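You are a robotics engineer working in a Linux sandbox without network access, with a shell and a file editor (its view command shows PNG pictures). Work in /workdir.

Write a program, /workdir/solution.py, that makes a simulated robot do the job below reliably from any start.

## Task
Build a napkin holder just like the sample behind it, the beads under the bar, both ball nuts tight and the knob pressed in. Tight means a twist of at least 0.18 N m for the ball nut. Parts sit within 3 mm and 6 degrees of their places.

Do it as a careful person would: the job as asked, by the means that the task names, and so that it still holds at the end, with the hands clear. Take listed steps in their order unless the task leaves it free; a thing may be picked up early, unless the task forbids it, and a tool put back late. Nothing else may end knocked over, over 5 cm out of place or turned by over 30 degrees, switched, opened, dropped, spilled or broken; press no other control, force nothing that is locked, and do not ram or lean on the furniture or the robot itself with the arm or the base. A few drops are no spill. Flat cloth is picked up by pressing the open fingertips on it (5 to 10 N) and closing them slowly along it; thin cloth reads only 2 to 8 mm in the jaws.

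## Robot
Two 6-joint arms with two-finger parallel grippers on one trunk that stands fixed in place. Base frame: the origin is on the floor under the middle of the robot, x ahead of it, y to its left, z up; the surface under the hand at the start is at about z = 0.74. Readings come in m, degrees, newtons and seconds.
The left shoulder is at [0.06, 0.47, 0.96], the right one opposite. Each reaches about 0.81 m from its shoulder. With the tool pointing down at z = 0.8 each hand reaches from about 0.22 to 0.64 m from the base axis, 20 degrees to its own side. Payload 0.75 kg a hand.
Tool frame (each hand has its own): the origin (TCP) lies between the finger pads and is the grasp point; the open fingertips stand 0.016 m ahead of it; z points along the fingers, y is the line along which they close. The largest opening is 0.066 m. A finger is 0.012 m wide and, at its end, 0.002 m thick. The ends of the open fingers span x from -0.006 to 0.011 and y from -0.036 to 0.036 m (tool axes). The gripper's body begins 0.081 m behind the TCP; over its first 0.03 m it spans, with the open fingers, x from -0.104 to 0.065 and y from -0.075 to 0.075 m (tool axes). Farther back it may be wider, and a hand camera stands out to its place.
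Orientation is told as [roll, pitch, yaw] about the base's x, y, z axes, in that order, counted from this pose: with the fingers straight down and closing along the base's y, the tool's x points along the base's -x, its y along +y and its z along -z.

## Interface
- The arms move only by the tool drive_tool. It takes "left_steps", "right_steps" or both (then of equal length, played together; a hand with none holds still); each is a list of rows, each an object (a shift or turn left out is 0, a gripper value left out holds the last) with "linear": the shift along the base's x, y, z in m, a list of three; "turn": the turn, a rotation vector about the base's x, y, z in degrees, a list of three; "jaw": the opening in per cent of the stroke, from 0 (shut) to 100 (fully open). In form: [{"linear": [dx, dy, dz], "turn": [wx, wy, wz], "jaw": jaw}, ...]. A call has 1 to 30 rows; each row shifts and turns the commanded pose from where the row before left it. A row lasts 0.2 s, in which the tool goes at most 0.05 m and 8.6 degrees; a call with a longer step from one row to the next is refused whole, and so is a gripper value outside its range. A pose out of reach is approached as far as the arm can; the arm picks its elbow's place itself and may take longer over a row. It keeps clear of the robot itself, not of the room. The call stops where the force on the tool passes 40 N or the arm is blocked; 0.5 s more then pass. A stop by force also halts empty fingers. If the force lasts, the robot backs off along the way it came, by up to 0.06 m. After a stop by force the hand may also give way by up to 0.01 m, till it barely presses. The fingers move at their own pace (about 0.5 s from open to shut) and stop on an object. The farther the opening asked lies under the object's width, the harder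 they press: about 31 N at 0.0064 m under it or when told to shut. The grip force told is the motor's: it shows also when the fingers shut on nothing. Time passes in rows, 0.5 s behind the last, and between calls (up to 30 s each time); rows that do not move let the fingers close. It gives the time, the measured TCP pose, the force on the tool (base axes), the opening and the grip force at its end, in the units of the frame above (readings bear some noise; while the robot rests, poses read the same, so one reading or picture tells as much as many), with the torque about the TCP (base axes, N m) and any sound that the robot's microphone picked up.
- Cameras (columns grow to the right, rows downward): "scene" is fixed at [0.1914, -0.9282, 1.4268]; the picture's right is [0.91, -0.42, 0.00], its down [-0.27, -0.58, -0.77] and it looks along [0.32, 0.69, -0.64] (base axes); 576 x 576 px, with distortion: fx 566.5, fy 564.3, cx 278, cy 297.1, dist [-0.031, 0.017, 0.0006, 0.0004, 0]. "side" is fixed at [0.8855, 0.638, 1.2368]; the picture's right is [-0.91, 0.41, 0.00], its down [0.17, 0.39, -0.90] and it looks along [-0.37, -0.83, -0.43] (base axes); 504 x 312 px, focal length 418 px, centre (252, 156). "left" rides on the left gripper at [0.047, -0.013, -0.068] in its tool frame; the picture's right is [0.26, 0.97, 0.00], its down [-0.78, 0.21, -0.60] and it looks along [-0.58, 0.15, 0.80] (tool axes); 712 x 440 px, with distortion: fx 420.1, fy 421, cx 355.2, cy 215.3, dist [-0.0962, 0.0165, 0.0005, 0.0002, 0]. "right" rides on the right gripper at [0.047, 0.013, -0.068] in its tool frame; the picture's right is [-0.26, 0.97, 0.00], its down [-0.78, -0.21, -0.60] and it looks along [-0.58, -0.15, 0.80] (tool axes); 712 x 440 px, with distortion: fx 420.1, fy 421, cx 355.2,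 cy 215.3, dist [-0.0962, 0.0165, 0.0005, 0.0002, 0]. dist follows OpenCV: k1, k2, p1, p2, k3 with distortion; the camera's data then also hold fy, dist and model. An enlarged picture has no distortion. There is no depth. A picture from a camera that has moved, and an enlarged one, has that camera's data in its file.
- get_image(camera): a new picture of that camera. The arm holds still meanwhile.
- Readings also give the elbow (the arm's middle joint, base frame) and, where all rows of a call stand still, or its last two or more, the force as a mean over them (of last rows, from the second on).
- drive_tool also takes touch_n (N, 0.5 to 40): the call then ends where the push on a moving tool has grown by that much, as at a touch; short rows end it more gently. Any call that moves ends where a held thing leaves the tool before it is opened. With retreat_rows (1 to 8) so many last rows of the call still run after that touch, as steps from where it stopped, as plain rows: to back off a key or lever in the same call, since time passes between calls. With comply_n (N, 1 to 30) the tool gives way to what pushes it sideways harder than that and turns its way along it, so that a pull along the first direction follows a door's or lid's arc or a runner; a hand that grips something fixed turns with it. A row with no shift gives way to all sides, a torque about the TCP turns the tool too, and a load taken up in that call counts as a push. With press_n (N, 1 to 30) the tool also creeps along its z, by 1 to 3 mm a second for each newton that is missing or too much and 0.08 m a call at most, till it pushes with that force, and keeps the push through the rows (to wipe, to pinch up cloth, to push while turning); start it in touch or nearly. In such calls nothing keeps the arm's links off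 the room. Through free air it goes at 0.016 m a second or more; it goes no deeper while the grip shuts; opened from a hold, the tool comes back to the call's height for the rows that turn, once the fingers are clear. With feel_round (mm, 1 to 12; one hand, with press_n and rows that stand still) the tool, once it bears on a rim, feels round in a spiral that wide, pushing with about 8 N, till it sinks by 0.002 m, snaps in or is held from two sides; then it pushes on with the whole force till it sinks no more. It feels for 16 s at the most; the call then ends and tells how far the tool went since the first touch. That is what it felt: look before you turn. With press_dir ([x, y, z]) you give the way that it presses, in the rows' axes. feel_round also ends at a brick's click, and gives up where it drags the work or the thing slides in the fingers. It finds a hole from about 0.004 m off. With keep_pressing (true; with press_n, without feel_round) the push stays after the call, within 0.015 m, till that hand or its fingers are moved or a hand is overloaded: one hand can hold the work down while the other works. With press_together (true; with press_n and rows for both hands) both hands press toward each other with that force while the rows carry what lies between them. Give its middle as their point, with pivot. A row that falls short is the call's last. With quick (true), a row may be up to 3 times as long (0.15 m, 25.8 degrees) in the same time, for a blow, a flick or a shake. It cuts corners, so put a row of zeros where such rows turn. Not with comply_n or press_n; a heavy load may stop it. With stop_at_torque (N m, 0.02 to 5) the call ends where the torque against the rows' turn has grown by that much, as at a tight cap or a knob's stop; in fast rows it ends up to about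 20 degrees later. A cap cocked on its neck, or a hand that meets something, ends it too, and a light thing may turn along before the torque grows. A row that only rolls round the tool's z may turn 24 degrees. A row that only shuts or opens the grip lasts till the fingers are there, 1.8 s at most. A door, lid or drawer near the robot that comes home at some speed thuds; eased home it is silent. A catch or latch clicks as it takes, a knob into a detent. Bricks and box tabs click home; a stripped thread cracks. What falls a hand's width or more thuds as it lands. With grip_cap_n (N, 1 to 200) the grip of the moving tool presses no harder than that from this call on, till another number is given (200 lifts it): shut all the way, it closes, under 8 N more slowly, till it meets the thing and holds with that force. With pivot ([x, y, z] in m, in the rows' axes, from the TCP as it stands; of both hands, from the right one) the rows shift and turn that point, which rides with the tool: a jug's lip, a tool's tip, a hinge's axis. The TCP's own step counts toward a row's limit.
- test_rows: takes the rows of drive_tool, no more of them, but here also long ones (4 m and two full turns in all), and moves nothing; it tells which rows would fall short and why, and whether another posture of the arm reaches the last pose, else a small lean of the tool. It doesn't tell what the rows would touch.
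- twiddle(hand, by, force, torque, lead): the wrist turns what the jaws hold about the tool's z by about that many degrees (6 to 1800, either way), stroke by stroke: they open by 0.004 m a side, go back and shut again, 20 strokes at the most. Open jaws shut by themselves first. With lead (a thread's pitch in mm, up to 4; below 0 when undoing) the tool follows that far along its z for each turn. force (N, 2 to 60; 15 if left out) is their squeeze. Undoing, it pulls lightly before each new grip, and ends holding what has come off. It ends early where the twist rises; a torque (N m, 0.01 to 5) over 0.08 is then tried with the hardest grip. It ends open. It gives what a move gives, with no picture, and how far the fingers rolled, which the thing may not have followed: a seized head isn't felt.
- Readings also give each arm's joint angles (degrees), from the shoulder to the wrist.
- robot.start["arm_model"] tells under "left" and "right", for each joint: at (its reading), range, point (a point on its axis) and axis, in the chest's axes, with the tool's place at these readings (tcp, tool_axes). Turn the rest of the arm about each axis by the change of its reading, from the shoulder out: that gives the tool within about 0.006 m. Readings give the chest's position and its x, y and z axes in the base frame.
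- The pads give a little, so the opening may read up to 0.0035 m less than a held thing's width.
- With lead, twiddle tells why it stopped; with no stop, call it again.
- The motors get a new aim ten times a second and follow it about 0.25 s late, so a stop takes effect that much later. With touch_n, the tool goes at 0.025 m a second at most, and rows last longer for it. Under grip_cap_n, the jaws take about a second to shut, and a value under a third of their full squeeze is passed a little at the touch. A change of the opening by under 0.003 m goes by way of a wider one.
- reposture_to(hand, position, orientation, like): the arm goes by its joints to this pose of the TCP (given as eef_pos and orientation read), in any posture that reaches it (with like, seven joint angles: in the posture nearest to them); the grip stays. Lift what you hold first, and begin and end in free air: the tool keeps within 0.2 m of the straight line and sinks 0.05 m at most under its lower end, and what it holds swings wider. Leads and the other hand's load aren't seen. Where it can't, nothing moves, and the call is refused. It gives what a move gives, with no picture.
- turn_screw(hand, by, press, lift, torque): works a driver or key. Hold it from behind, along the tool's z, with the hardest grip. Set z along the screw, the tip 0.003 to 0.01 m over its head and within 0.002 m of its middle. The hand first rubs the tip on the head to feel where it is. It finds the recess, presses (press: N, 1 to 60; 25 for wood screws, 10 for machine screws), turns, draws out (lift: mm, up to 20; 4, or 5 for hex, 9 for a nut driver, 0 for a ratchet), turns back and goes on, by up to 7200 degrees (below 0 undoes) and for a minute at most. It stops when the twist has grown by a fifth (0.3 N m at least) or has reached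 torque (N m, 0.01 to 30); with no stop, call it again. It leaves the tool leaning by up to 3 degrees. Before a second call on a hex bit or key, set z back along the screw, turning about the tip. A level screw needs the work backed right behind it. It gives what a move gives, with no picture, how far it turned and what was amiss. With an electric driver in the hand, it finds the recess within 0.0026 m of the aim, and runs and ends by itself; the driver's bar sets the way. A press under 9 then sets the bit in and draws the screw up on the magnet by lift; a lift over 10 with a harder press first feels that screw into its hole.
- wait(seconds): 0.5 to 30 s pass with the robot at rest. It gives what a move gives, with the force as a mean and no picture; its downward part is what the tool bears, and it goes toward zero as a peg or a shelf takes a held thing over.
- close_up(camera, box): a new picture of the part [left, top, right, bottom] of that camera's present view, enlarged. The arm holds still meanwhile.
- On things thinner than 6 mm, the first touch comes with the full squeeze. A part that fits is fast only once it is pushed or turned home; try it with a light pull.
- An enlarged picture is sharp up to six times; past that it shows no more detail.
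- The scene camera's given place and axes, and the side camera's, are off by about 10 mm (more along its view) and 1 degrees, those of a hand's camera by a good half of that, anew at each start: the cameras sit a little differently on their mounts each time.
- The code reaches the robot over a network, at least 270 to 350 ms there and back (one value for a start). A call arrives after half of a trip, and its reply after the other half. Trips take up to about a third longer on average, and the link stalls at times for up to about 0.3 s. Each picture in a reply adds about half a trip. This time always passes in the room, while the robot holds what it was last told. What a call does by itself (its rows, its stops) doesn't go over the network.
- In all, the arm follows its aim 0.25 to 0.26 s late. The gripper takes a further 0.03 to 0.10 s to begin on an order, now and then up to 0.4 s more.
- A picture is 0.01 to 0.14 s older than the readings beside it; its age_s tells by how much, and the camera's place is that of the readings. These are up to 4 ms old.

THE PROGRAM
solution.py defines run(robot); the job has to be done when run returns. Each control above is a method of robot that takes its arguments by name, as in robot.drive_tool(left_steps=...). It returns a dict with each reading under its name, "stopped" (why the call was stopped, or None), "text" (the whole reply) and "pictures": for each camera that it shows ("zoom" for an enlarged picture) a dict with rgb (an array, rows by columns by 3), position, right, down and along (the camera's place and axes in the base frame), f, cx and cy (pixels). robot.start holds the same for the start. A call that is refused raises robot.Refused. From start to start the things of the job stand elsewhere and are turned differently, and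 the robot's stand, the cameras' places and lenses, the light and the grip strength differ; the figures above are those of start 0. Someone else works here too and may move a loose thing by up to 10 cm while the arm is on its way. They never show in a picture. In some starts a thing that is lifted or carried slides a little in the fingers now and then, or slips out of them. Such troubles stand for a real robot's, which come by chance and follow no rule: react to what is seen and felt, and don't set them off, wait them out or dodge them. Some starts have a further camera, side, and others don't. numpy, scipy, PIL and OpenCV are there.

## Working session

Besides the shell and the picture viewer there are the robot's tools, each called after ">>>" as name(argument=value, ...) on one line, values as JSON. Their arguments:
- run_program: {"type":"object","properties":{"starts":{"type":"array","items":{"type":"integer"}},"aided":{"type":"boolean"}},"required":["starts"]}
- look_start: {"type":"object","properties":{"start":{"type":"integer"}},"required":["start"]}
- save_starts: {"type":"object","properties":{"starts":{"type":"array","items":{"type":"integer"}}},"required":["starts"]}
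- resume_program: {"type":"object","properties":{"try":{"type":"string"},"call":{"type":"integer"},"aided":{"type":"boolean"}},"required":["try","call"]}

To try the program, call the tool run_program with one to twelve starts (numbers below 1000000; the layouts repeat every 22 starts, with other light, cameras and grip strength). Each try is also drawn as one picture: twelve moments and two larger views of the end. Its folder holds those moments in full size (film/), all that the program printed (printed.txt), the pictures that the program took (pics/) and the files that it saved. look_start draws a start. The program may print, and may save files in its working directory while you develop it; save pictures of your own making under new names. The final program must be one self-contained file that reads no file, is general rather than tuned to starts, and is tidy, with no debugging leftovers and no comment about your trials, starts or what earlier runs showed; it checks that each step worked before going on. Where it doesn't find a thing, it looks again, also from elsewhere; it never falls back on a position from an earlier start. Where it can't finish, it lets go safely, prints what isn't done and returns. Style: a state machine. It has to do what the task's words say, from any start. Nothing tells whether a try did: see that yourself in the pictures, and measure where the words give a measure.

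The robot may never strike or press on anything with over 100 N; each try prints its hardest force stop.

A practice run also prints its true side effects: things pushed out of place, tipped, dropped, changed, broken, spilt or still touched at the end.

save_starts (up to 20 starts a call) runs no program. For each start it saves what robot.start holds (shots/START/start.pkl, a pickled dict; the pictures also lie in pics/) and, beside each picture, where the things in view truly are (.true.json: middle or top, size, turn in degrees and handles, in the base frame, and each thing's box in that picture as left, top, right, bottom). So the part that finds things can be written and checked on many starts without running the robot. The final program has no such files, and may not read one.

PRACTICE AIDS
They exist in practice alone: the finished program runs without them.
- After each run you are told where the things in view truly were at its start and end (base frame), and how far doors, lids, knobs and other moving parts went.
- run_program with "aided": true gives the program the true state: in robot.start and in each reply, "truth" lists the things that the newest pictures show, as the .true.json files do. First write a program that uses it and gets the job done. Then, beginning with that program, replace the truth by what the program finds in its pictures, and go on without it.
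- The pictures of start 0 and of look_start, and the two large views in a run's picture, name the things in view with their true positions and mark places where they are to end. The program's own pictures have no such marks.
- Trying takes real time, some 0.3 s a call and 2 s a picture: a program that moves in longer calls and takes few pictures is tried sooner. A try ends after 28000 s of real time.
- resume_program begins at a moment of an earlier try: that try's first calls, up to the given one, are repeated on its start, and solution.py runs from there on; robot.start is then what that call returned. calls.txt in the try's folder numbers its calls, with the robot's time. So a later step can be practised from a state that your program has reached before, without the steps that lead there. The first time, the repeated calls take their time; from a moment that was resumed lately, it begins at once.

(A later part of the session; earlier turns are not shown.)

```bash
cd /workdir; cat src/j_planner.py src/dev_log.py; cat tools/lg.sh tools/t_calls.py tools/t_z.py tools/ed.py; ls exp tools
```

```text
# ---------------------------------------------------------------- choosing grasps and routes


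def finger_points():
    """Points on the fingers, y counted from the pads: with each its side, and whether it is taken with the fingers open."""
    rows, knots = [], (-62, -34, -28, 16)
    for z in (16, 11, 4, -6, -18, -30, -45, -62):
        back, front, inner, outer = (np.interp(z, knots, values) for values in (
            (-24, -19, -17.5, -1.9), (26, 24, 17, 8.1), (5, 4.5, 4.2, 0), (36, 33, 21, 1.6)))
        rows += [(x * MM, side * y * MM, z * MM, side, opened) for x in np.linspace(back, front, 3 + (z < -10)) for side in (-1, 1)
                 for y, opened in ((inner, 0), ((inner + outer) / 2, 0.5), (outer, 1))]
    return np.array(rows)


FINGERS = finger_points()
BODY = np.array([(x, y, z) for xs, half, z in (((-35, -17, 0, 17, 35), 75, -81), ((-104, -86, -68, -50), 38, -92),
                                               ((30, 48, 67), 38, -66), ((85,), 38, -105))
                 for x in xs for y in np.linspace(-half, half, half // 9 + 1)]) * MM
RODS = np.array([(-ROD_X, 0, 0), (ROD_X, 0, 0)])
HOLES = np.array([(x, y, 0) for x in (-ROD_X, ROD_X) for y in HOLES_Y])
BASE_AREA = np.array(list(itertools.product(np.linspace(-98, 98, 29), np.linspace(-78, 78, 23), [0]))) * MM
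UPRIGHT = np.array([pose(R=R) for R in turns(15)])
DETOUR = 4.0        # what it is worth to do without setting a part down on its way


def spread_out(poses, points):
    """The points as each of a stack of poses places them."""
    return points @ poses[:, :3, :3].transpose(0, 2, 1) + poses[:, None, :3, 3]


def hand_points(poses, widths, gaps):
    sideways = FINGERS[:, 3] * (np.reshape(widths, (-1, 1)) / 2 + np.reshape(gaps, (-1, 1)) * FINGERS[:, 4])
    return spread_out(poses, FINGERS[:, :3]) + sideways[..., None] * poses[:, None, :3, 1], spread_out(poses, BODY)


def crowding(relief, poses, widths, gaps):
    """How little room the hand has at each pose; infinite where it has none."""
    fingers, body = hand_points(poses, widths, gaps)
    cost = np.zeros(len(poses))
    for room, weight in zip(relief.rooms(fingers, 0, 1, 2, 3, 7), (math.inf, 8, 3, 1.5, 0.5)):
        cost += np.where(room < -0.0006, weight, 0)
    for room, weight in zip(relief.rooms(body, 9, 19), (math.inf, 1)):
        cost += np.where(room < 0.003, weight, 0)
    return cost


def options(arm, poses, grasps, relief, lift, like=None):
    """For each grasp that the arm can make on a part at one of these poses, and lift from there: its cost and the tool's pose."""
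    grasps = list(grasps)
    if not grasps:
        return {}
    tools = poses[None] @ np.array([grasp.T for grasp in grasps])[:, None]
    cost = np.where(tools[..., 2, 2] < -0.3, 1 + tools[..., 2, 2], np.inf)
    for height, weight in ((0, 1.0), (lift + 0.015, 1.0)):
        live = np.isfinite(cost)
        cost[live] += weight * arm.strain(shifted(tools[live], UP * height))
    if like is not None:
        cost += 3 - (tools[..., :3, :3] * like[:3, :3]).sum((-1, -2))
    live = np.isfinite(cost)
    widths, gaps = np.array([(grasp.width, grasp.gap) for grasp in grasps])[np.nonzero(live)[0]].T
    cost[live] += crowding(relief, tools[live], widths, gaps)
    return {grasp: (cost[i, j], tools[i, j]) for i, (grasp, j) in enumerate(zip(grasps, cost.argmin(1))) if np.isfinite(cost[i, j])}


class Move:
    """A part to be taken with a grasp, and where it is to go: one of some poses, in a seat or free, for good or for now."""

    def __init__(self, cost, arm, part, grasp, taking):
        self.cost, self.arm, self.part, self.grasp, self.taking = cost, arm, part, grasp, taking
        self.effort = cost
        self.spot = self.seat = None
        self.final = False

    def to(self, cost, spot, seat=None, final=False):
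        move = copy.copy(self)
        move.cost, move.spot, move.seat, move.final = self.cost + cost, spot, seat, final
        return move


def cheapest(moves):
    return min((move for move in moves if move), key=lambda move: move.cost, default=None)


class Planner:
    """Chooses which arm takes which part in which way, and where the base has to stand for that."""

    def __init__(self, world, arms):
        self.world, self.arms = world, arms

    def distances(self, points):
        return np.stack([np.linalg.norm((points - arm.shoulder)[..., :2], axis=-1) for arm in self.arms])

    def takes(self, arm, part, relief, grasps=None, like=None):
        """The best way for the arm to get each plain grasp on the part."""
        if part.arm:
            grasp = Grasp(inv(part.local), part.grasp.width, 0.0, part.grasp.fitting)
            return {grasp: Move(0.0, arm, part, grasp, None)} if part.arm is arm else {}
        found = {}
        for grasp, (cost, T) in options(arm, part.T @ part.kind.alike, grasps or part.kind.grasps, relief, 0.022, like).items():
            plain = grasp.plain
            cost += plain.cost + grasp.cost * (grasp is not plain) + 2 * part.failed.count((arm, plain))
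            found[plain] = cheapest([found.get(plain), Move(cost, arm, part, grasp, T)])
        return found

    def all_takes(self, parts):
        """For each arm, the best way to get each plain grasp on any of the parts; and the relief with them all."""
        ground = Relief(self.world.things(*parts))
        lying = [part for part in parts if not part.arm]
        found = {arm: {} for arm in self.arms}
        for part in parts:
            relief = Relief([other for other in lying if other is not part], ground)
            for arm in self.arms:
                for plain, move in self.takes(arm, part, relief).items():
                    found[arm][plain] = cheapest([found[arm].get(plain), move])
        return found, Relief(lying, ground) if len(parts) > 1 else ground

    def releases(self, kind, spot, seat, topple):
        """The poses in which a part may be let go at a spot: as it is to lie, or aslant, so that it falls over into that."""
        if seat or not topple or kind is PLATE or kind is NUT:
            return spot @ kind.alike
        poses = [spot @ pose(R=rot(axis * angle * DEG)) for axis in np.eye(3)[:1 + kind.round] for angle in (-38, 38)]
        floor = apply(spot, kind.bulk)[:, 2].min()
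        return np.vstack([shifted(T, UP * (floor - apply(T, kind.bulk)[:, 2].min())) @ kind.alike for T in poses])

    def puts(self, takes, spot, seat, relief, topple=False):
        """The best of these takes that lets the part go at the spot."""
        if not takes:
            return None
        first = next(iter(takes.values()))
        lift = seat.entries[0] + 0.005 if seat else 0.022
        found = options(first.arm, self.releases(first.part.kind, spot, seat, topple), takes, relief, lift)
        return cheapest(takes[plain].to(cost + 2 * topple, T @ inv(plain.T), seat) for plain, (cost, T) in found.items())

    def spots(self, kind, arms, near, relief, allowed=None):
        """Free places within these arms' reach where a part can be left, the handiest first, as (pose, seat)."""
        world = self.world
        which = [self.arms.index(arm) for arm in arms]

        def score(points):
            distance = self.distances(points)[which]
            return (np.maximum(distance.max(0) - 0.44, 0) + np.maximum(0.36 - distance.min(0), 0)
                    + 0.1 * np.linalg.norm((points - near)[..., :2], axis=-1))
        if not kind.stands:
            sockets = [seat for seat in world.stores + world.seats if seat.kind in SPINDLES and kind in SPINDLES and not seat.part]
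            return [(seat.T, seat) for seat in sorted(sockets, key=lambda seat: score(seat.T[:3, 3]))[:6]]
        points = np.array(list(itertools.product(np.arange(WORK[0][0], 0.7, 0.015), np.arange(WORK[0][1], WORK[1][1], 0.015), [0])))
        points = points[world.beyond(points) < -0.005]
        points[:, 2] = relief.top(points)
        points = points[(points[:, 2] < BASE_Z + MM) & (relief.top(points, 19) < points[:, 2] + MM)]
        sole = np.array(list(itertools.product(*(np.linspace(a - 0.007, b + 0.007, int((b - a) / 0.009) + 3)
                                                 for a, b in zip(kind.low[:2], kind.high[:2])), [0])))
        found, chosen = [], []
        for point in points[np.argsort(score(points))[:900]]:
            if all(norm(point - other) > 0.028 for other in chosen):
                poses = np.array([pose(point, R) @ kind.rests[0] for R in turns(180 if kind.round else 20, 180)])
                soles = spread_out(poses, sole)
                free = ((np.abs(relief.top(soles, 7) - point[2]) < MM) & (np.abs(relief.top(soles) - point[2]) < MM)).all(1)
                free &= (world.beyond(soles) < 0.01).all(1) & (allowed(soles).all(1) if allowed else True)
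                found += [(T, None) for T in poses[free]]
                chosen += [point] * int(free.any())
                if len(chosen) == 10 or len(found) > 40:
                    break
        return found

    def route(self, seat):
        """The next move on the best way to fill a seat: straight into it, or to a place where the part is taken anew."""
        kind = seat.kind
        parts = [part for part in self.world.parts if part.kind is kind and not part.done and part.local is not None]
        takes, relief = self.all_takes([part for part in parts if part.arm] or parts)
        lift, best, seating = seat.entries[0] + 0.005, None, {}
        fitting = [grasp for grasp in kind.grasps if grasp.fitting and grasp.plain is grasp]
        for arm in self.arms:
            held = [grasp for grasp in takes[arm] if grasp.fitting and grasp not in fitting]
            seating[arm] = options(arm, seat.T @ kind.alike, fitting + held, relief, lift)
            best = cheapest([best] + [takes[arm][grasp].to(cost, seat.T, seat, True) for grasp, (cost, _) in seating[arm].items()
                                      if grasp in takes[arm]])
        for first, second in itertools.product(self.arms, repeat=2):
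            onward = {grasp: cost + grasp.cost for grasp, (cost, _) in seating[second].items() if grasp in fitting}
            if not takes[first] or not onward:
                continue
            least = DETOUR + cheapest(takes[first].values()).cost + min(onward.values())
            if best and best.cost < least + 1:
                continue
            for spot, socket in self.spots(kind, (first, second), seat.T[:3, 3], relief):
                again = options(second, spot @ kind.alike, onward, relief, 0.022) if socket is not seat else {}
                if again:
                    rest = DETOUR + min(cost + onward[grasp] for grasp, (cost, _) in again.items())
                    move = self.puts(takes[first], spot, socket, relief)
                    if not move or move.cost > cheapest(takes[first].values()).cost + 5:
                        move = cheapest([move, self.puts(takes[first], spot, socket, relief, True)])
                    best = cheapest([best, move and move.to(rest, move.spot, socket)])
        return best

    def stow(self, part, allowed=None):
        """The best move that leaves a part at a free and handy place."""
        takes, relief = self.all_takes([part])
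        return cheapest(self.puts(takes[arm], spot, socket, relief, topple) for arm in self.arms if takes[arm]
                        for spot, socket in self.spots(part.kind, [arm], part.T[:3, 3], relief, allowed)[:12]
                        for topple in (False, True))

    # bringing the base within reach

    def unhandiness(self, poses):
        """How badly the arms could work on the base at each of these poses."""
        world = self.world
        rods, holes = self.distances(spread_out(poses, RODS)), self.distances(spread_out(poses, HOLES))
        shared = np.minimum(holes.max(0).min(1), self.distances(np.array([seat.T[:3, 3] for seat in world.stores[:8]])).max(0).min())
        nut_side = self.distances(world.tray.T[:3, 3]).argmin()
        return (150 * np.maximum(rods.min(0) - 0.558, 0).sum(1) + 12 * np.maximum(rods[nut_side] - 0.558, 0).sum(1)
                + 50 * np.maximum(holes.min(0) - 0.635, 0).sum(1) + 50 * np.maximum(shared - 0.635, 0))

    def pulls(self):
        """The pulls on its rods that best bring the base within reach, each as the rod's index and the base's pose after it."""
        world = self.world
        best = self.unhandiness(world.base.T[None])[0] - 2.0, []
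        if best[0] < 0:
            return []
        fixed = Relief(world.fixtures[1:])
        loose = Relief([part for part in world.things(*world.fixtures) if not part.seat and part.T[2, 3] < TABLE_Z + 0.0215])
        rim = BASE_AREA[(np.abs(BASE_AREA[:, :2]) > mm(97, 77)).any(1)][::2]
        steps = np.array([0.015 * heading(a * DEG) for a in range(0, 360, 20)])
        poses, spent, histories = world.base.T[None], np.zeros(1), [[]]
        for _ in range(16):
            parent, rod, step = (index.ravel() for index in np.indices((len(poses), 2, len(steps))))
            lever_arm = np.einsum("nij,nj->ni", poses[parent, :3, :3], RODS[rod])
            grip = poses[parent, :3, 3] + lever_arm + steps[step]
            turn = np.cross(lever_arm, steps[step])[:, 2] / (0.11 ** 2 + ROD_X ** 2)
            new = poses[parent]
            new[:, :3, :3] = Rotation.from_rotvec(np.outer(turn, UP)).as_matrix() @ new[:, :3, :3]
            new[:, :3, 3] = grip - np.einsum("nij,nj->ni", new[:, :3, :3], RODS[rod])
            outline, far = spread_out(new, rim), self.distances(grip).min(0)
            cost = spent[parent] + 0.06 + 5 * np.maximum(far - 0.66, 0) + 0.15 * (loose.top(outline, 7) > TABLE_Z).any(1)
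            cost += [0.5 * bool(histories[p] and histories[p][-1][0] != r) for p, r in zip(parent, rod)]
            for margin, weight in ((3, 5.0), (7, 0.5), (15, 0.1)):
                cost += weight * (fixed.top(outline, margin) > TABLE_Z).any(1)
            cost += np.where((far > 0.73) | (world.beyond(outline).max(1) > 0.025), np.inf, 0)
            total = cost + self.unhandiness(new)
            order = np.argsort(total)[:np.isfinite(total).sum()]
            if not len(order):
                break
            cells = np.round(np.c_[new[order, :2, 3] / 0.008, np.arctan2(new[order, 1, 0], new[order, 0, 0]) / (4 * DEG)])
            order = order[np.sort(np.unique(cells, axis=0, return_index=True)[1])][:150]
            poses, spent, histories = new[order], cost[order], [histories[parent[i]] + [(rod[i], new[i])] for i in order]
            best = min(best, (total[order[0]], histories[0]), key=lambda item: item[0])
        return best[1]


# ---------------------------------------------------------------- development recorder
import pickle as _pickle, time as _time, traceback as _traceback, os as _os


class Recorder:
    def __init__(self, robot):
        self._robot = robot
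        self._file = open("log.pkl", "wb")
        self.Refused = robot.Refused
        self.start = robot.start
        self.count = 0
        self._dump("start", {}, robot.start)

    def _dump(self, name, kw, reply):
        r = dict(reply)
        r["pictures"] = {c: {**p, "rgb": cv2.imencode(".png", p["rgb"][:, :, ::-1], [cv2.IMWRITE_PNG_COMPRESSION, 1])[1]}
                         for c, p in reply.get("pictures", {}).items()}
        _pickle.dump((name, kw, r), self._file)
        self._file.flush()

    def note(self, tag, data):
        _pickle.dump(("note", tag, data), self._file)

    def __getattr__(self, name):
        def call(**kw):
            try:
                reply = getattr(self._robot, name)(**kw)
            except self.Refused as e:
                _pickle.dump(("refused", (name, kw), str(e)), self._file)
                raise
            self.count += 1
            _LOG["t"] = reply.get("time", _LOG.get("t", 0))
            self._dump(name, kw, reply)
            return reply
        return call


U6 = np.array([1e3, 1e3, 1e3, 1 / DEG, 1 / DEG, 1 / DEG])
np.set_printoptions(linewidth=200, suppress=True, precision=2)
_LOG = {"file": None, "robot": None}


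def log(*a):
    r = _LOG["robot"]
    a = [round(x, 3) if isinstance(x, (float, np.floating)) else x for x in a]
    print("[%d]" % (r.count if r else 0), *a, file=_LOG["file"], flush=True)


def note_view(eyes, arm, view):
    if _LOG["robot"]:
        _LOG["robot"].note("view", (arm.hand, view.T, arm.T, arm.width, [(f.name, f.T) for f in eyes.world.fixtures],
                                    [(p.kind.name, p.T) for p in eyes.world.parts if p.local is not None]))


def note_part(part):
    if _LOG["robot"] and part.local is not None:
        _LOG["robot"].note("part", (part.kind.name, part.T))


def record(robot):
    _LOG["file"] = open("out.txt", "w")
    _LOG["robot"] = Recorder(robot)
    return _LOG["robot"]


def log_reply(arm, reply):
    extra = {k: v for k, v in reply.items() if k not in ("text", "pictures", "truth", "stopped", "time") and not k.startswith(("left", "right", "chest"))}
    if reply["stopped"] or extra:
        log("  !", arm.hand, reply["stopped"], extra, arm.force, "w %.1f" % (arm.width * 1e3))


def note_state(job, state):
    log("STATE", state.__name__, "t=%.0f cpu=%.0f" % (_LOG.get("t", 0), _time.process_time()))
    w = job.world
    if not w.parts:
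        return
    every = w.stores + _LOG.setdefault("seats", w.seats)
    def grasp(p):
        return p.grasp and next((i for i, g in enumerate(p.kind.grasps) if g is p.grasp), None)
    snap = dict(state=state.__name__, belief=(job.belief.mean, job.belief.covariance, job.belief.slots), outline=w.outline,
                scene=job.eyes.told_scene,
                arms=[{k: v for k, v in vars(a).items() if k in ("aim", "planned", "axis", "q", "width", "told_mount", "kinematics_state")} | {"kin": vars(a.kinematics)} for a in job.arms],
                parts=[(p.local, every.index(p.seat) if p.seat else None, job.arms.index(p.arm) if p.arm else None, grasp(p)) for p in w.parts],
                done=[s.done for s in every], seat=every.index(job.seat) if job.seat else None, arm=job.arms.index(job.arm) if job.arm else None)
    _pickle.dump(snap, open("snap_%04d_%s.pkl" % (_LOG["robot"].count, state.__name__), "wb"))


def load_state(job, path):
    snap = _pickle.load(open(path, "rb"))
    w = job.world
    job.belief.mean, job.belief.covariance, job.belief.slots = snap["belief"]
    w.lay_out([DARK_SPINDLE, PALE_SPINDLE, PALE_SPINDLE, DARK_SPINDLE] * 2)
    w.outline = snap["outline"]
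    every = w.stores + _LOG.setdefault("seats", w.seats)
    for a, d in zip(job.arms, snap["arms"]):
        vars(a.kinematics).update(d.pop("kin"))
        vars(a).update(d)
    for p, (local, seat, arm, g) in zip(w.parts, snap["parts"]):
        p.local, p.seat, p.arm = local, None if seat is None else every[seat], None if arm is None else job.arms[arm]
        p.grasp = None if g is None else p.kind.grasps[g]
        if p.seat:
            p.seat.part = p
        if p.arm:
            p.arm.held = p
    for s, d in zip(every, snap["done"]):
        s.done = d
    job.seat = None if snap["seat"] is None else every[snap["seat"]]
    job.arm = None if snap["arm"] is None else job.arms[snap["arm"]]
    return getattr(job, snap["state"])


def start_number():
    return int(_os.getcwd().split("start")[-1].split("_")[0])


def dev_start(job):
    return job.survey


def said(reply):
    return [l for l in reply["text"].split("\n") if not l.startswith(("left_", "right_", "chest", "time")) and "joints allow" not in l]


def dev_offset(part):
    return np.zeros(3)
#!/bin/bash
# lg.sh run first last [extra filter]
awk -v a=$2 -v b=$3 '{n=substr($1,2)+0} n>=a && n<=b' /workdir/runs/$1/out.txt | grep -v "stored\|\] search\|STATE\|${4:-zzzz}" | cut -c1-${W:-150}
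"""t_calls.py run first last [hand]: commanded shift and measured change per call"""
import sys, pickle, numpy as np
np.set_printoptions(linewidth=220, suppress=True, precision=1)
run, a, b = sys.argv[1], int(sys.argv[2]), int(sys.argv[3])
f = open(f"/workdir/runs/{run}/log.pkl", "rb"); n = -1; last = {}
while True:
    try: name, kw, r = pickle.load(f)
    except EOFError: break
    if name in ("note", "refused"): continue
    n += 1
    hand = "left" if "left_steps" in kw or kw.get("hand") == "left" else "right"
    if a <= n <= b and "left_eef_pos" in r and name != "start":
        rows = kw.get(hand + "_steps", [])
        lin = np.sum([x.get("linear", [0, 0, 0]) for x in rows] + [[0, 0, 0]], 0) * 1e3; tr = np.sum([x.get("turn", [0, 0, 0]) for x in rows] + [[0, 0, 0]], 0)
        d = (np.array(r[hand + "_eef_pos"]) - last[hand + "_eef_pos"]) * 1e3
        print(n, hand[0], len(rows), "cmd", lin, tr, "got", d, "q", np.delete(np.array(r[hand + "_joint angles"]), 2), "F", np.array(r[hand + "_force"]), "w%.1f" % (r[hand + "_gripper_width"] * 1e3), "t%.1f" % r["time"], r["stopped"] or "")
        if len(sys.argv) > 4: print("    ", [l for l in r["text"].split("\n") if not l.startswith(("left_", "right_", "chest", "time"))])
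    if "left_eef_pos" in r: last = r
# t_z.py run half_px scale cols call...: crops about the noted part, raw beside overlay
from lib import *
run=sys.argv[1]; half=int(sys.argv[2]); sc=int(sys.argv[3]); cols=int(sys.argv[4]); calls=list(map(int,sys.argv[5:])); L=load(run); n=0; ims=[]; cur=None; items=[]
KIND={k.name:k for k in (BEAD,COLLAR,BAR,RAIL,DARK_SPINDLE,PALE_SPINDLE,PLATE,NUT,KNOB)}
MEM={'base':BASE_MEMBERS,'rack':RACK_MEMBERS,'tray':TRAY_MEMBERS}
for name,kw,r in L:
    if name not in('note','refused','start'):
        n+=1; cur=None
        if n in calls and r.get('pictures'): cur=dict(v=View(dec(list(r['pictures'].values())[0])),n=n,fix=[],part=None); items.append(cur)
    elif name=='note' and cur:
        if kw=='view': cur['v'].T=r[1]; cur['fix']=r[4]; cur['tool']=r[2]
        if kw=='part': cur['part']=r
for c in items:
    v=c['v']; raw=draw(v,[(KIND['bead'].shape,SAME)],pose((0,0,9)),sc=sc); im=raw.copy()
    for nm,T in c['fix']:
        if nm in MEM: draw(v,MEM[nm],T,im=im,sc=sc,col=(0,200,0))
    p=apply(c['tool'],TIP)
    if c['part']: draw(v,[(KIND[c['part'][0]].shape,SAME)],c['part'][1],im=im,sc=sc,col=(0,0,255)); p=c['part'][1][:3,3]
    u=np.clip(v.project(p)[0],half,(v.width-half,v.height-half)).astype(int)*sc; h=half*sc
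    for i in (raw,im)[:1+(not os.environ.get('RAW'))]:
        ims.append(i[u[1]-h:u[1]+h,u[0]-h:u[0]+h].copy()); cv2.putText(ims[-1],str(c['n']),(3,14),0,.5,(0,255,255),1)
cv2.imwrite('/workdir/view/out.png',mont(ims,cols))
def sub(path, old, new):
    path='/workdir/src/'+path; s=open(path).read(); assert s.count(old)==1, (path, s.count(old), old); open(path,'w').write(s.replace(old,new))
def between(path, start, end, new):
    path='/workdir/src/'+path; s=open(path).read(); assert s.count(start)==1,(path,s.count(start),start); a=s.index(start); b=s.index(end,a+1) if end else len(s); open(path,'w').write(s[:a]+new+s[b:])
exp:
calib.py
common.py
d1.py
d2.py
d3.py
d4.py
e1.py
e2.py
e3.py
e4.py
empty.py
s1.py
self.npy
world11.pkl
world12.pkl
world13.pkl
world14.pkl
world15.pkl
world16.pkl
world17.pkl
world18.pkl
world19.pkl
world20.pkl
world21.pkl
world3.pkl

tools:
build.sh
ed.py
lg.sh
lib.py
logs.py
m.py
m2.py
mont.py
t_all.py
t_base.py
t_bead.py
t_c.py
t_cache.py
t_cal.py
t_cal2.py
t_calls.py
t_col.py
t_depth.py
t_ekf.py
t_f3.py
t_fing.py
t_fing0.py
t_fing2.py
t_fix.py
t_fric.py
t_fric2.py
t_g.py
t_geo.py
t_j.py
t_k.py
t_kin.py
t_mask.py
t_mock.py
t_o.py
t_parts.py
t_pl.py
t_plan.py
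t_pnp.py
t_prof.py
t_replay.py
t_roll.py
t_self.py
t_self2.py
t_sp.py
t_sp2.py
t_top.py
t_v.py
t_v2.py
t_z.py
truth.py
```

```bash
cd /workdir; sed -i 's/extra = {k: v for k, v in reply.items() if k not in ("text", "pictures", "truth", "stopped", "time")/extra = {k: v for k, v in reply.items() if k not in ("text", "pictures", "truth", "stopped", "time", "stops so far")/' src/dev_log.py; grep -h "  !" runs/019_start21/out.txt | head -3; for s in 21 18 16 6 1 11 13 20; do echo "== $s"; grep "TROUBLE\|NO ROUTE\|PULLS" runs/019_start$s/out.txt | cut -c1-110; tail -1 runs/019_start$s/out.txt | cut -c1-100; done
```

```text
[697]   ! right stopped in row 29 (right hand): the force on the tool changed by as much as was asked; the commanded pose now lies on the row's line, as far along as the tool got {'stopped in row 29 (right hand)': "the force on the tool changed by as much as was asked; the commanded pose now lies on the row's line, as far along as the tool got"} [0.  0.2 3.3] w 21.0
== 21
[68] TROUBLE the bead cannot be put there as it is held
[655] TROUBLE the ball nut is not on its rod
[692] TROUBLE the ball nut has slid in the fingers
[696] NO ROUTE ball nut
[698] go right [ 0.26 -0.57  1.05] room 30 4 1
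== 18
[59] TROUBLE the bead cannot be put there as it is held
[522] TROUBLE a collar is not where it was
[553] TROUBLE stopped in row 2 (left hand): the held thing left the tool; the commanded pose is now the measur
[573] TROUBLE the collar cannot be put there as it is held
[730] TROUBLE the ball nut is not on its rod
[769] TROUBLE the ball nut is not on its rod
[837] TROUBLE the ball nut is not on its rod
[909] TROUBLE a ball nut is nowhere to be seen
[1010] TROUBLE a ball nut is nowhere to be seen
[1010] go right [ 0.26 -0.57  1.05] room 195 1 1
== 16
[42] TROUBLE the bead cannot be put there as it is held
[326] TROUBLE the left hand cannot get there
[621] TROUBLE the rail does not go in
[825] TROUBLE the ball nut is not on its rod
[901] TROUBLE the ball nut is not on its rod
[991] TROUBLE the ball nut is not on its rod
[1068] TROUBLE the ball nut is not on its rod
[1145] TROUBLE the ball nut is not on its rod
[1190] PULLS [0, 0, 0, 0, 0, 0, 0, 0] [-70.88  64.98   0.     0.     0.    18.86]
[1200] PULLS [0, 0, 0] [-33.88  19.84   0.     0.     0.     6.02]
[1211] TROUBLE the base is not where it was drawn
[1298] TROUBLE the ball nut is not on its rod
[1314] TROUBLE a ball nut is not where it was
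[1388] TROUBLE the ball nut is not on its rod
[1434] TROUBLE a ball nut is not where it was
[1560] TROUBLE the knob is not in its place
[1573] NO ROUTE knob
[1573] STATE leave t=2871 cpu=86
== 6
[35] PULLS [1, 1] [-18.89   4.65   0.     0.     0.     7.32]
[53] PULLS [1, 1, 1, 1] [-38.95  -4.8    0.     0.     0.    14.47]
[116] TROUBLE the bead cannot be pressed
[530] TROUBLE the collar cannot be put there as it is held
[614] TROUBLE the ball nut is not on its rod
[691] TROUBLE the right hand cannot get there
[730] TROUBLE the ball nut is not on its rod
[779] PULLS [0, 0, 0, 0, 0] [-11.87 -50.82   0.     0.     0.   -17.07]
[781] TROUBLE a ball nut is not where it was
[799] PULLS [0, 0, 0, 0, 0] [-11.85 -50.85   0.     0.     0.   -17.06]
[799] TROUBLE the base's rod cannot be reached
[815] PULLS [0, 0, 0, 0, 0] [-11.87 -50.82   0.     0.     0.   -17.07]
[815] TROUBLE the base's rod cannot be reached
[830] PULLS [0, 0, 0, 0, 0] [-11.87 -50.81   0.     0.     0.   -17.07]
[830] TROUBLE the base's rod cannot be reached
[845] PULLS [0, 0, 0, 0, 0] [-11.87 -50.82   0.     0.     0.   -17.07]
[845] TROUBLE the base's rod cannot be reached
[860] PULLS [0, 0, 0, 0, 0] [-11.87 -50.82   0.     0.     0.   -17.07]
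[860] TROUBLE the base's rod cannot be reached
[875] PULLS [0, 0, 0, 0, 0] [-11.87 -50.82   0.     0.     0.   -17.07]
[875] TROUBLE the base's rod cannot be reached
[875] STATE leave t=1539 cpu=63
== 1
[51] TROUBLE a bead is not where it was
[366] TROUBLE the left hand cannot get there
[463] go right [ 0.26 -0.57  1.05] room 20 1 1
== 11
[33] PULLS [0, 0, 0, 0, 0, 0, 0, 0, 0, 0] [-101.31  -59.53    0.      0.      0.    -26.24]
[48] PULLS [0, 0, 0, 0, 0, 0, 0, 0, 0, 0] [-105.46  -62.63    0.      0.      0.    -24.94]
[63] PULLS [0, 0, 0, 0, 0, 0, 0, 0, 0, 0] [-105.46  -62.63    0.      0.      0.    -24.94]
[73] PULLS [0, 0, 0, 0, 0] [-60.22 -18.36   0.     0.     0.   -11.52]
[205] TROUBLE the bead does not go in
[237] TROUBLE the bead cannot be pressed
[332] TROUBLE the left hand cannot get there
[437] TROUBLE the left hand cannot get there
[485] TROUBLE the left hand cannot get there
[543] TROUBLE the pale spindle slipped out of the fingers
[671] TROUBLE the rail slipped out of the fingers
[712] TROUBLE a collar is not where it was
[798] TROUBLE the fingers did not close on the ball nut
[912] TROUBLE the ball nut is not on its rod
[926] TROUBLE a ball nut is not where it was
[967] TROUBLE the ball nut is not on its rod
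[981] TROUBLE a ball nut is not where it was
[1036] TROUBLE the ball nut is not on its rod
[1078] TROUBLE a ball nut is not where it was
[1128] TROUBLE the ball nut is not on its rod
[1200] TROUBLE the ball nut is not on its rod
[1274] TROUBLE the ball nut is not on its rod
[1274] go right [ 0.26 -0.57  1.05] room 19 2 1
== 13
[35] PULLS [1, 1, 1, 1, 0, 0, 0, 0, 0, 0, 0, 0, 0] [-136.3   -84.2     0.      0.      0.    -14.43]
[48] PULLS [0, 0, 0, 0, 0, 0, 0, 0, 0] [-87.2  -69.1    0.     0.     0.   -19.38]
[58] PULLS [0, 0, 0, 0, 0] [-23.66 -34.74   0.     0.     0.   -12.52]
[75] TROUBLE a bead is not where it was
[580] TROUBLE the dark spindle does not go in
[882] TROUBLE the ball nut is not on its rod
[949] TROUBLE the ball nut is not on its rod
[1049] TROUBLE the fingers did not close on the ball nut
[1167] go right [ 0.26 -0.57  1.05] room 22 2 1
== 20
[360] TROUBLE the dark spindle does not go in
[383] TROUBLE the right hand cannot get there
[387] TROUBLE the dark spindle has slid in the fingers
[391] TROUBLE the dark spindle has slid in the fingers
[395] TROUBLE the dark spindle has slid in the fingers
[399] TROUBLE the dark spindle has slid in the fingers
[403] TROUBLE the dark spindle has slid in the fingers
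[407] TROUBLE the dark spindle has slid in the fingers
[411] TROUBLE the dark spindle has slid in the fingers
[414] go right [ 0.26 -0.57  1.05] room 27 3 1
```

```bash
cd /workdir; ls runs/019_start13 | grep -v snap; cat runs/019_start13/printed.txt | tail -40 | cut -c1-300; ls runs/019_start13/film
```

```text
calls.txt
film
film.png
log.pkl
out.txt
pics
printed.txt
solution.py
a bead is not where it was
the dark spindle does not go in
the ball nut is not on its rod
the ball nut is not on its rod
the fingers did not close on the ball nut
solution.py:1004: RuntimeWarning: invalid value encountered in divide
  return self.play([{"turn": (self.axis * angle / count / DEG).tolist()}] * count, **options)
00_0s.png
01_54s.png
02_137s.png
03_216s.png
04_421s.png
05_643s.png
06_886s.png
07_1093s.png
08_1492s.png
09_1786s.png
10_2079s.png
11_2303s.png
```

```bash
cd /workdir; W=170 tools/lg.sh 019_start13 855 1170 "settle\|  !\|go right\|go left" | head -220
```

```text
[856] look right
[856] hold ball nut [(0.92, 43)] [ 0.9   0.12 -0.96  0.03 -0.49 -0.02]
[858] look right
[858] hold ball nut [(0.93, 41)] [ 0.54  0.19 -0.7   0.05 -0.32 -0.03]
[862] sink [-0.66 -0.14 -1.05] [1.8 1.6 2.4] 0.0
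[863] sink [-0.6  -0.18 -2.05] [1.5 0.3 1.6] 2.5
[864] sink [-1.48 -0.61 -4.2 ] [1.  0.9 3.7] 5.0
[868] on [-1.18 -0.09  6.39] [-1.7 -3.1 15.6]
[869] turned [-1.46  0.21  4.09] [-2.4 -4.  14.5]
[872] look right
[872] inspect ball nut 0.96 0.97/54 [-0.33 -0.03  7.27 -0.05 -0.41  0.  ]
[877] look right
[877] inspect ball nut 0.53 0.69/47 [-2.21  2.35  9.98 -1.46 -2.69 -0.  ]
[882] look right
[882] inspect ball nut 0.47 0.52/55 [-1.43  0.38 10.92 -0.27 -0.4  -0.01]
[882] TROUBLE the ball nut is not on its rod
[899] confirm base 0.77/704 [-7.67 -0.65  0.43  0.01  0.35  2.06]
[899] confirm rack 0.93/331 [ 0.3   0.74 -5.4  -0.06  0.16 -0.  ]
[899] confirm tray 1.00/246 [-0.58  0.12 -0.45 -0.1   0.14  0.13]
[901] look right base 0.64/189/3 rack 0.99/82/0
[901] inspect ball nut 0.09 0.23/60 [-0.   -0.13 -1.73  0.1  -0.07  0.  ]
[901] inspect ball nut 0.94 0.95/54 [-0.37  0.14  3.64  0.16 -0.29  0.  ]
[903] look right
[907] down [ 0.1  -0.08 -0.29 -0.12 -0.08  0.21] [1.  0.3 1.8]
[909] look right
[909] inspect ball nut 0.94 0.95/66 [ 0.27  0.37  4.18 -0.22 -0.07  0.  ]
[914] look right
[914] inspect ball nut 0.93 0.93/61 [ 0.17  0.28  3.9  -0.19  0.12  0.  ]
[919] look right
[919] inspect ball nut 0.75 0.86/57 [-1.83  2.02  5.2  -1.43 -1.35  0.01]
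[924] look right
[924] inspect ball nut 0.80 0.87/61 [-1.83  0.87  4.5  -0.39 -2.3   0.03]
[929] look right
[929] inspect ball nut 0.78 0.86/61 [-1.87  0.03  4.77  0.13 -2.19  0.03]
[934] look right
[934] inspect ball nut 0.88 0.92/66 [-0.82 -1.16  3.59  1.05 -1.23  0.02]
[939] look right
[939] inspect ball nut 0.55 0.71/66 [-2.24 -0.89  5.94  0.85 -1.23  0.02]
[944] look right
[944] inspect ball nut 0.63 0.74/63 [-1.76 -0.96  5.41  0.91 -1.01  0.02]
[949] look right
[949] inspect ball nut 0.43 0.43/70 [-0.29  0.2   8.69  0.3   0.11  0.05]
[949] TROUBLE the ball nut is not on its rod
[966] confirm base 0.31/710 [ -3.09 -10.27  -2.64  -0.31   0.22   0.36]
[968] look right tray 1.00/150/0
[970] look right base 0.70/214/2 rack 0.88/180/0 tray 0.99/75/0
[972] look right base 0.65/175/2 rack 0.96/101/0
[974] look right base 0.78/179/1 tray 0.99/187/0
[977] look left rack 0.98/285/0
[979] look left base 0.67/263/1 tray 0.99/213/0
[981] look left base 0.75/262/1 tray 0.99/147/2
[983] look left base 0.80/187/1 rack 0.96/105/1 tray 0.99/135/0
[999] confirm base 0.78/719 [ 0.35 -1.18 -1.83 -0.25  0.05  0.  ]
[999] confirm rack 0.94/331 [ 0.75  0.77 -5.55 -0.05  0.13 -0.05]
[999] confirm tray 0.97/247 [-0.61 -0.29 -0.42 -0.13  0.11 -0.  ]
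[1001] look right base 0.81/206/1 tray 0.95/96/0
[1001] inspect ball nut 0.12 0.30/54 [-0.03  0.04 -1.74  0.08 -0.05 -0.  ]
[1001] inspect ball nut 0.91 0.94/54 [ 0.09  0.22 -0.   -0.17  0.4  -0.  ]
[1003] look right
[1006] down [-0.96 -0.15 -0.59 -0.06  0.19  0.11] [ 0.7 -0.6  1.8]
[1008] look right
[1008] inspect ball nut 0.95 0.97/64 [ 0.78  0.38  0.38 -0.27  0.56 -0.  ]
[1011]   twist -138 [0.06 0.01 0.09] [1.2 1.9 9.3] w 23.3
[1012]   twist -115 [ 0.14 -0.14  0.35] [0.2 1.1 8.1] w 23.3
[1013]   twist -112 [ 0.14 -0.1   0.38] [1.  1.9 5.6] w 23.3
[1018] look right
[1018] inspect ball nut 0.90 0.90/64 [ 0.2  -0.18  1.43  0.14  0.14  0.01]
[1018] CHECK ball nut 1.4
[1018] MOVE ball nut right 0.0/0.0 True [ 0.37 -0.26  0.77] [ 0.46 -0.14  0.85]
[1021] look right
[1021] refind ball nut 0.99 1.00/64 [-3.03 -0.3   0.07 -0.01  0.    0.04]
[1027] down [ 1.14  1.16 -0.38  0.14 -0.06 -0.01] [1.2 1.  1.4]
[1028] grip 23.7 27.8 [ 1.56  1.38 -0.77  0.27 -0.28 -0.01] [1.4 0.1 2.9]
[1031] look right base 0.86/118/2
[1031] hold ball nut [(1.0, 40)] [ 0.44  0.18 -1.07  0.05 -0.21 -0.01]
[1033] look right base 0.87/105/4
[1033] hold ball nut [(0.97, 40)] [ 0.32  0.14 -0.6   0.04 -0.15 -0.  ]
[1037] sink [0.18 0.1  0.57] [1.  0.3 2.7] 0.0
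[1038] sink [-0.76  0.04 -2.53] [1.1 0.1 0.6] 2.5
[1039] sink [-0.36 -0.8  -4.53] [-0.2  0.   3.3] 5.0
[1043] on [ 0.02 -0.84  6.52] [ 0.6 -1.1 12.1]
[1044] turned [-0.53  0.62  3.96] [ 0.9 -0.2 11.2]
[1047] look right base 0.60/135/15
[1047] inspect ball nut 0.91 0.93/57 [ 0.45  0.65  6.24 -0.55 -0.18  0.01]
[1049] TROUBLE the fingers did not close on the ball nut
[1066] confirm base 0.80/702 [-0.43 -0.18 -1.17 -0.3   0.03  0.19]
[1066] confirm rack 0.94/333 [ 0.66  0.52 -3.56  0.    0.15 -0.  ]
[1066] confirm tray 0.97/246 [-0.24 -0.16 -0.4  -0.1   0.1  -0.01]
[1069] look right base 0.89/118/1
[1073] down [-0.83 -0.44  0.78 -0.07  0.05  0.09] [ 0.5 -0.5  1.4]
[1075] look right base 0.66/138/13
[1075] inspect ball nut 0.94 0.98/66 [ 0.57  1.28  5.29 -0.89 -0.13  0.01]
[1082] look right base 0.83/97/10
[1082] inspect ball nut 0.90 0.95/61 [ 0.75  1.46  4.81 -1.11  0.19  0.01]
[1087] look right base 0.78/95/16
[1087] inspect ball nut 0.85 0.94/61 [ 0.56  2.47  4.18 -1.77  0.23  0.01]
[1092] look right base 0.80/94/13
[1092] inspect ball nut 0.88 0.94/61 [ 0.55  1.86  3.45 -1.19  0.15  0.02]
[1097] look right base 0.82/98/6
[1097] inspect ball nut 0.80 0.84/65 [ 0.89  1.11  2.46 -0.79  0.63  0.  ]
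[1102] look right base 0.82/97/6
[1102] inspect ball nut 0.86 0.91/63 [ 0.9   1.51  1.25 -1.07  0.64  0.  ]
[1105]   twist -138 [0.04 0.03 0.06] [2.2 0.5 9.6] w 22.8
[1106]   twist -114 [0.04 0.06 0.06] [4.9 3.4 8.7] w 22.8
[1107]   twist -90 [ 0.04 -0.17  0.11] [2.2 1.1 5.8] w 22.8
[1108]   twist -66 [ 0.06 -0.1   0.09] [-0.2  1.   5.1] w 22.8
[1109]   twist -42 [ 0.04 -0.23  0.05] [1.4 2.  6.3] w 22.8
[1110]   twist -18 [0.08 0.05 0.03] [3.2 2.3 7.8] w 22.8
[1111]   twist 6 [ 0.17 -0.07  0.03] [0.9 0.2 4.6] w 22.8
[1112]   twist 30 [-0.13 -0.01  0.01] [5.4 2.6 9.2] w 22.8
[1113]   twist 54 [ 0.12 -0.1   0.06] [ 0.7 -0.8  4.2] w 22.8
[1114]   twist 78 [0.03 0.01 0.09] [ 2.7  1.8 10.4] w 22.8
[1115]   twist 102 [0.04 0.04 0.19] [2.6 2.1 8.3] w 22.8
[1116]   twist 105 [ 0.04 -0.03  0.14] [2.9 2.4 8.1] w 22.8
[1117]   twist 129 [-0.07 -0.14  0.25] [3.5 1.3 7.3] w 22.8
[1118]   twist 131 [-0.07 -0.14  0.24] [0.8 0.3 6.2] w 22.9
[1119]   twist 135 [-0.03  0.05  0.25] [3.5 3.4 9.3] w 22.9
[1120]   twist 138 [0.06 0.   0.23] [2.3 1.7 8.8] w 22.9
[1121]   twist 141 [-0.01 -0.08  0.23] [0.9 0.7 5.9] w 22.9
[1122]   twist 144 [-0.04 -0.02  0.29] [1.7 0.8 5.5] w 23.0
[1123]   twist 146 [0.04 0.06 0.3 ] [1.8 0.8 6.9] w 23.0
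[1124]   twist 150 [0.02 0.05 0.28] [3.5 1.4 7.2] w 23.0
[1125]   twist 152 [-0.07 -0.01  0.31] [4.2 2.6 7.1] w 23.0
[1126]   twist 155 [ 0.09 -0.15  0.29] [ 0.  -2.   4.3] w 23.3
[1127]   twist 159 [ 0.14 -0.11  0.29] [1.1 0.4 4.2] w 23.4
[1132] look right base 0.71/119/14
[1132] inspect ball nut 0.88 0.93/66 [ 0.63  1.49  0.69 -1.06  0.45  0.  ]
[1135]   twist -138 [0.   0.04 0.35] [3.1 2.4 7.7] w 22.8
[1136]   twist -135 [0.07 0.01 0.32] [2.9 2.  7.6] w 22.9
[1137]   twist -132 [-0.07 -0.02  0.22] [3.5 2.4 5.8] w 23.1
[1138]   twist -129 [0.07 0.06 0.34] [3.3 1.8 7.3] w 23.2
[1139]   twist -126 [ 0.05 -0.15  0.29] [1.4 0.4 5.5] w 23.2
[1140]   twist -123 [ 0.   -0.06  0.31] [2.8 1.1 5. ] w 23.3
[1141]   twist -120 [-0.02 -0.07  0.08] [2.3 1.1 4.5] w 23.2
[1142]   twist -96 [0.17 0.03 0.43] [ 1.5 -1.   6.7] w 22.1
[1147] look right base 0.85/110/14
[1147] inspect ball nut 0.89 0.93/68 [-1.52 -0.26  2.12 -0.59 -1.53  0.04]
[1147] CHECK ball nut 2.1
[1147] MOVE knob right 0.0/0.0 True [ 0.39 -0.35  0.76] [ 0.38 -0.12  0.78]
[1150] look right
[1150] refind knob 0.77 0.79/77 [-3.44 -0.93 -0.11  0.9   2.06  0.05]
[1150]   other 0.92 0.77 0.77/72 [-3.13 -1.03  0.01 -0.18  0.01 -0.48]
[1153] down [ 0.2   0.55  0.57  0.08  0.04 -0.41] [ 0.7 -0.8  1.2]
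[1154] grip 20.3 28.0 [-0.22  0.28  0.22  0.15 -0.2  -0.45] [ 1.6 -0.3  5.4]
[1157] look right base 0.65/112/12
[1157] hold knob [(0.73, 59), (0.79, 59)] [-1.71 -0.54  0.17  0.69 -7.42  0.04]
[1159] look right
[1159] hold knob [(0.81, 57)] [-0.13 -0.01  0.14  0.17 -0.58  0.02]
[1160] sink [-0.12 -0.14 -1.7 ] [0.8 0.4 4.3] 0.0
[1161] sink [-1.28  0.02 -2.64] [1.9 2.2 1.8] 2.5
[1162] sink [-2.81 -1.45 -7.61] [1.8 0.7 1.6] 5.0
[1162] in [-2.81 -1.45  0.39  0.07 -0.1   0.  ] [1.8 0.7 1.6]
[1162] before [ 383.62 -116.97  812.46]
[1163] push 28 [ 385.09 -116.27  810.68] [ 4.9  4.7 15.3]
[1164] eased [ 384.24 -117.02  810.78] [-1.3 -0.3 -0.6]
[1167] look right
[1167] inspect knob 0.78 0.80/57 [-0.04 -0.6  -4.24  1.24  0.01 -0.  ]
[1167] CHECK knob -4.2
```

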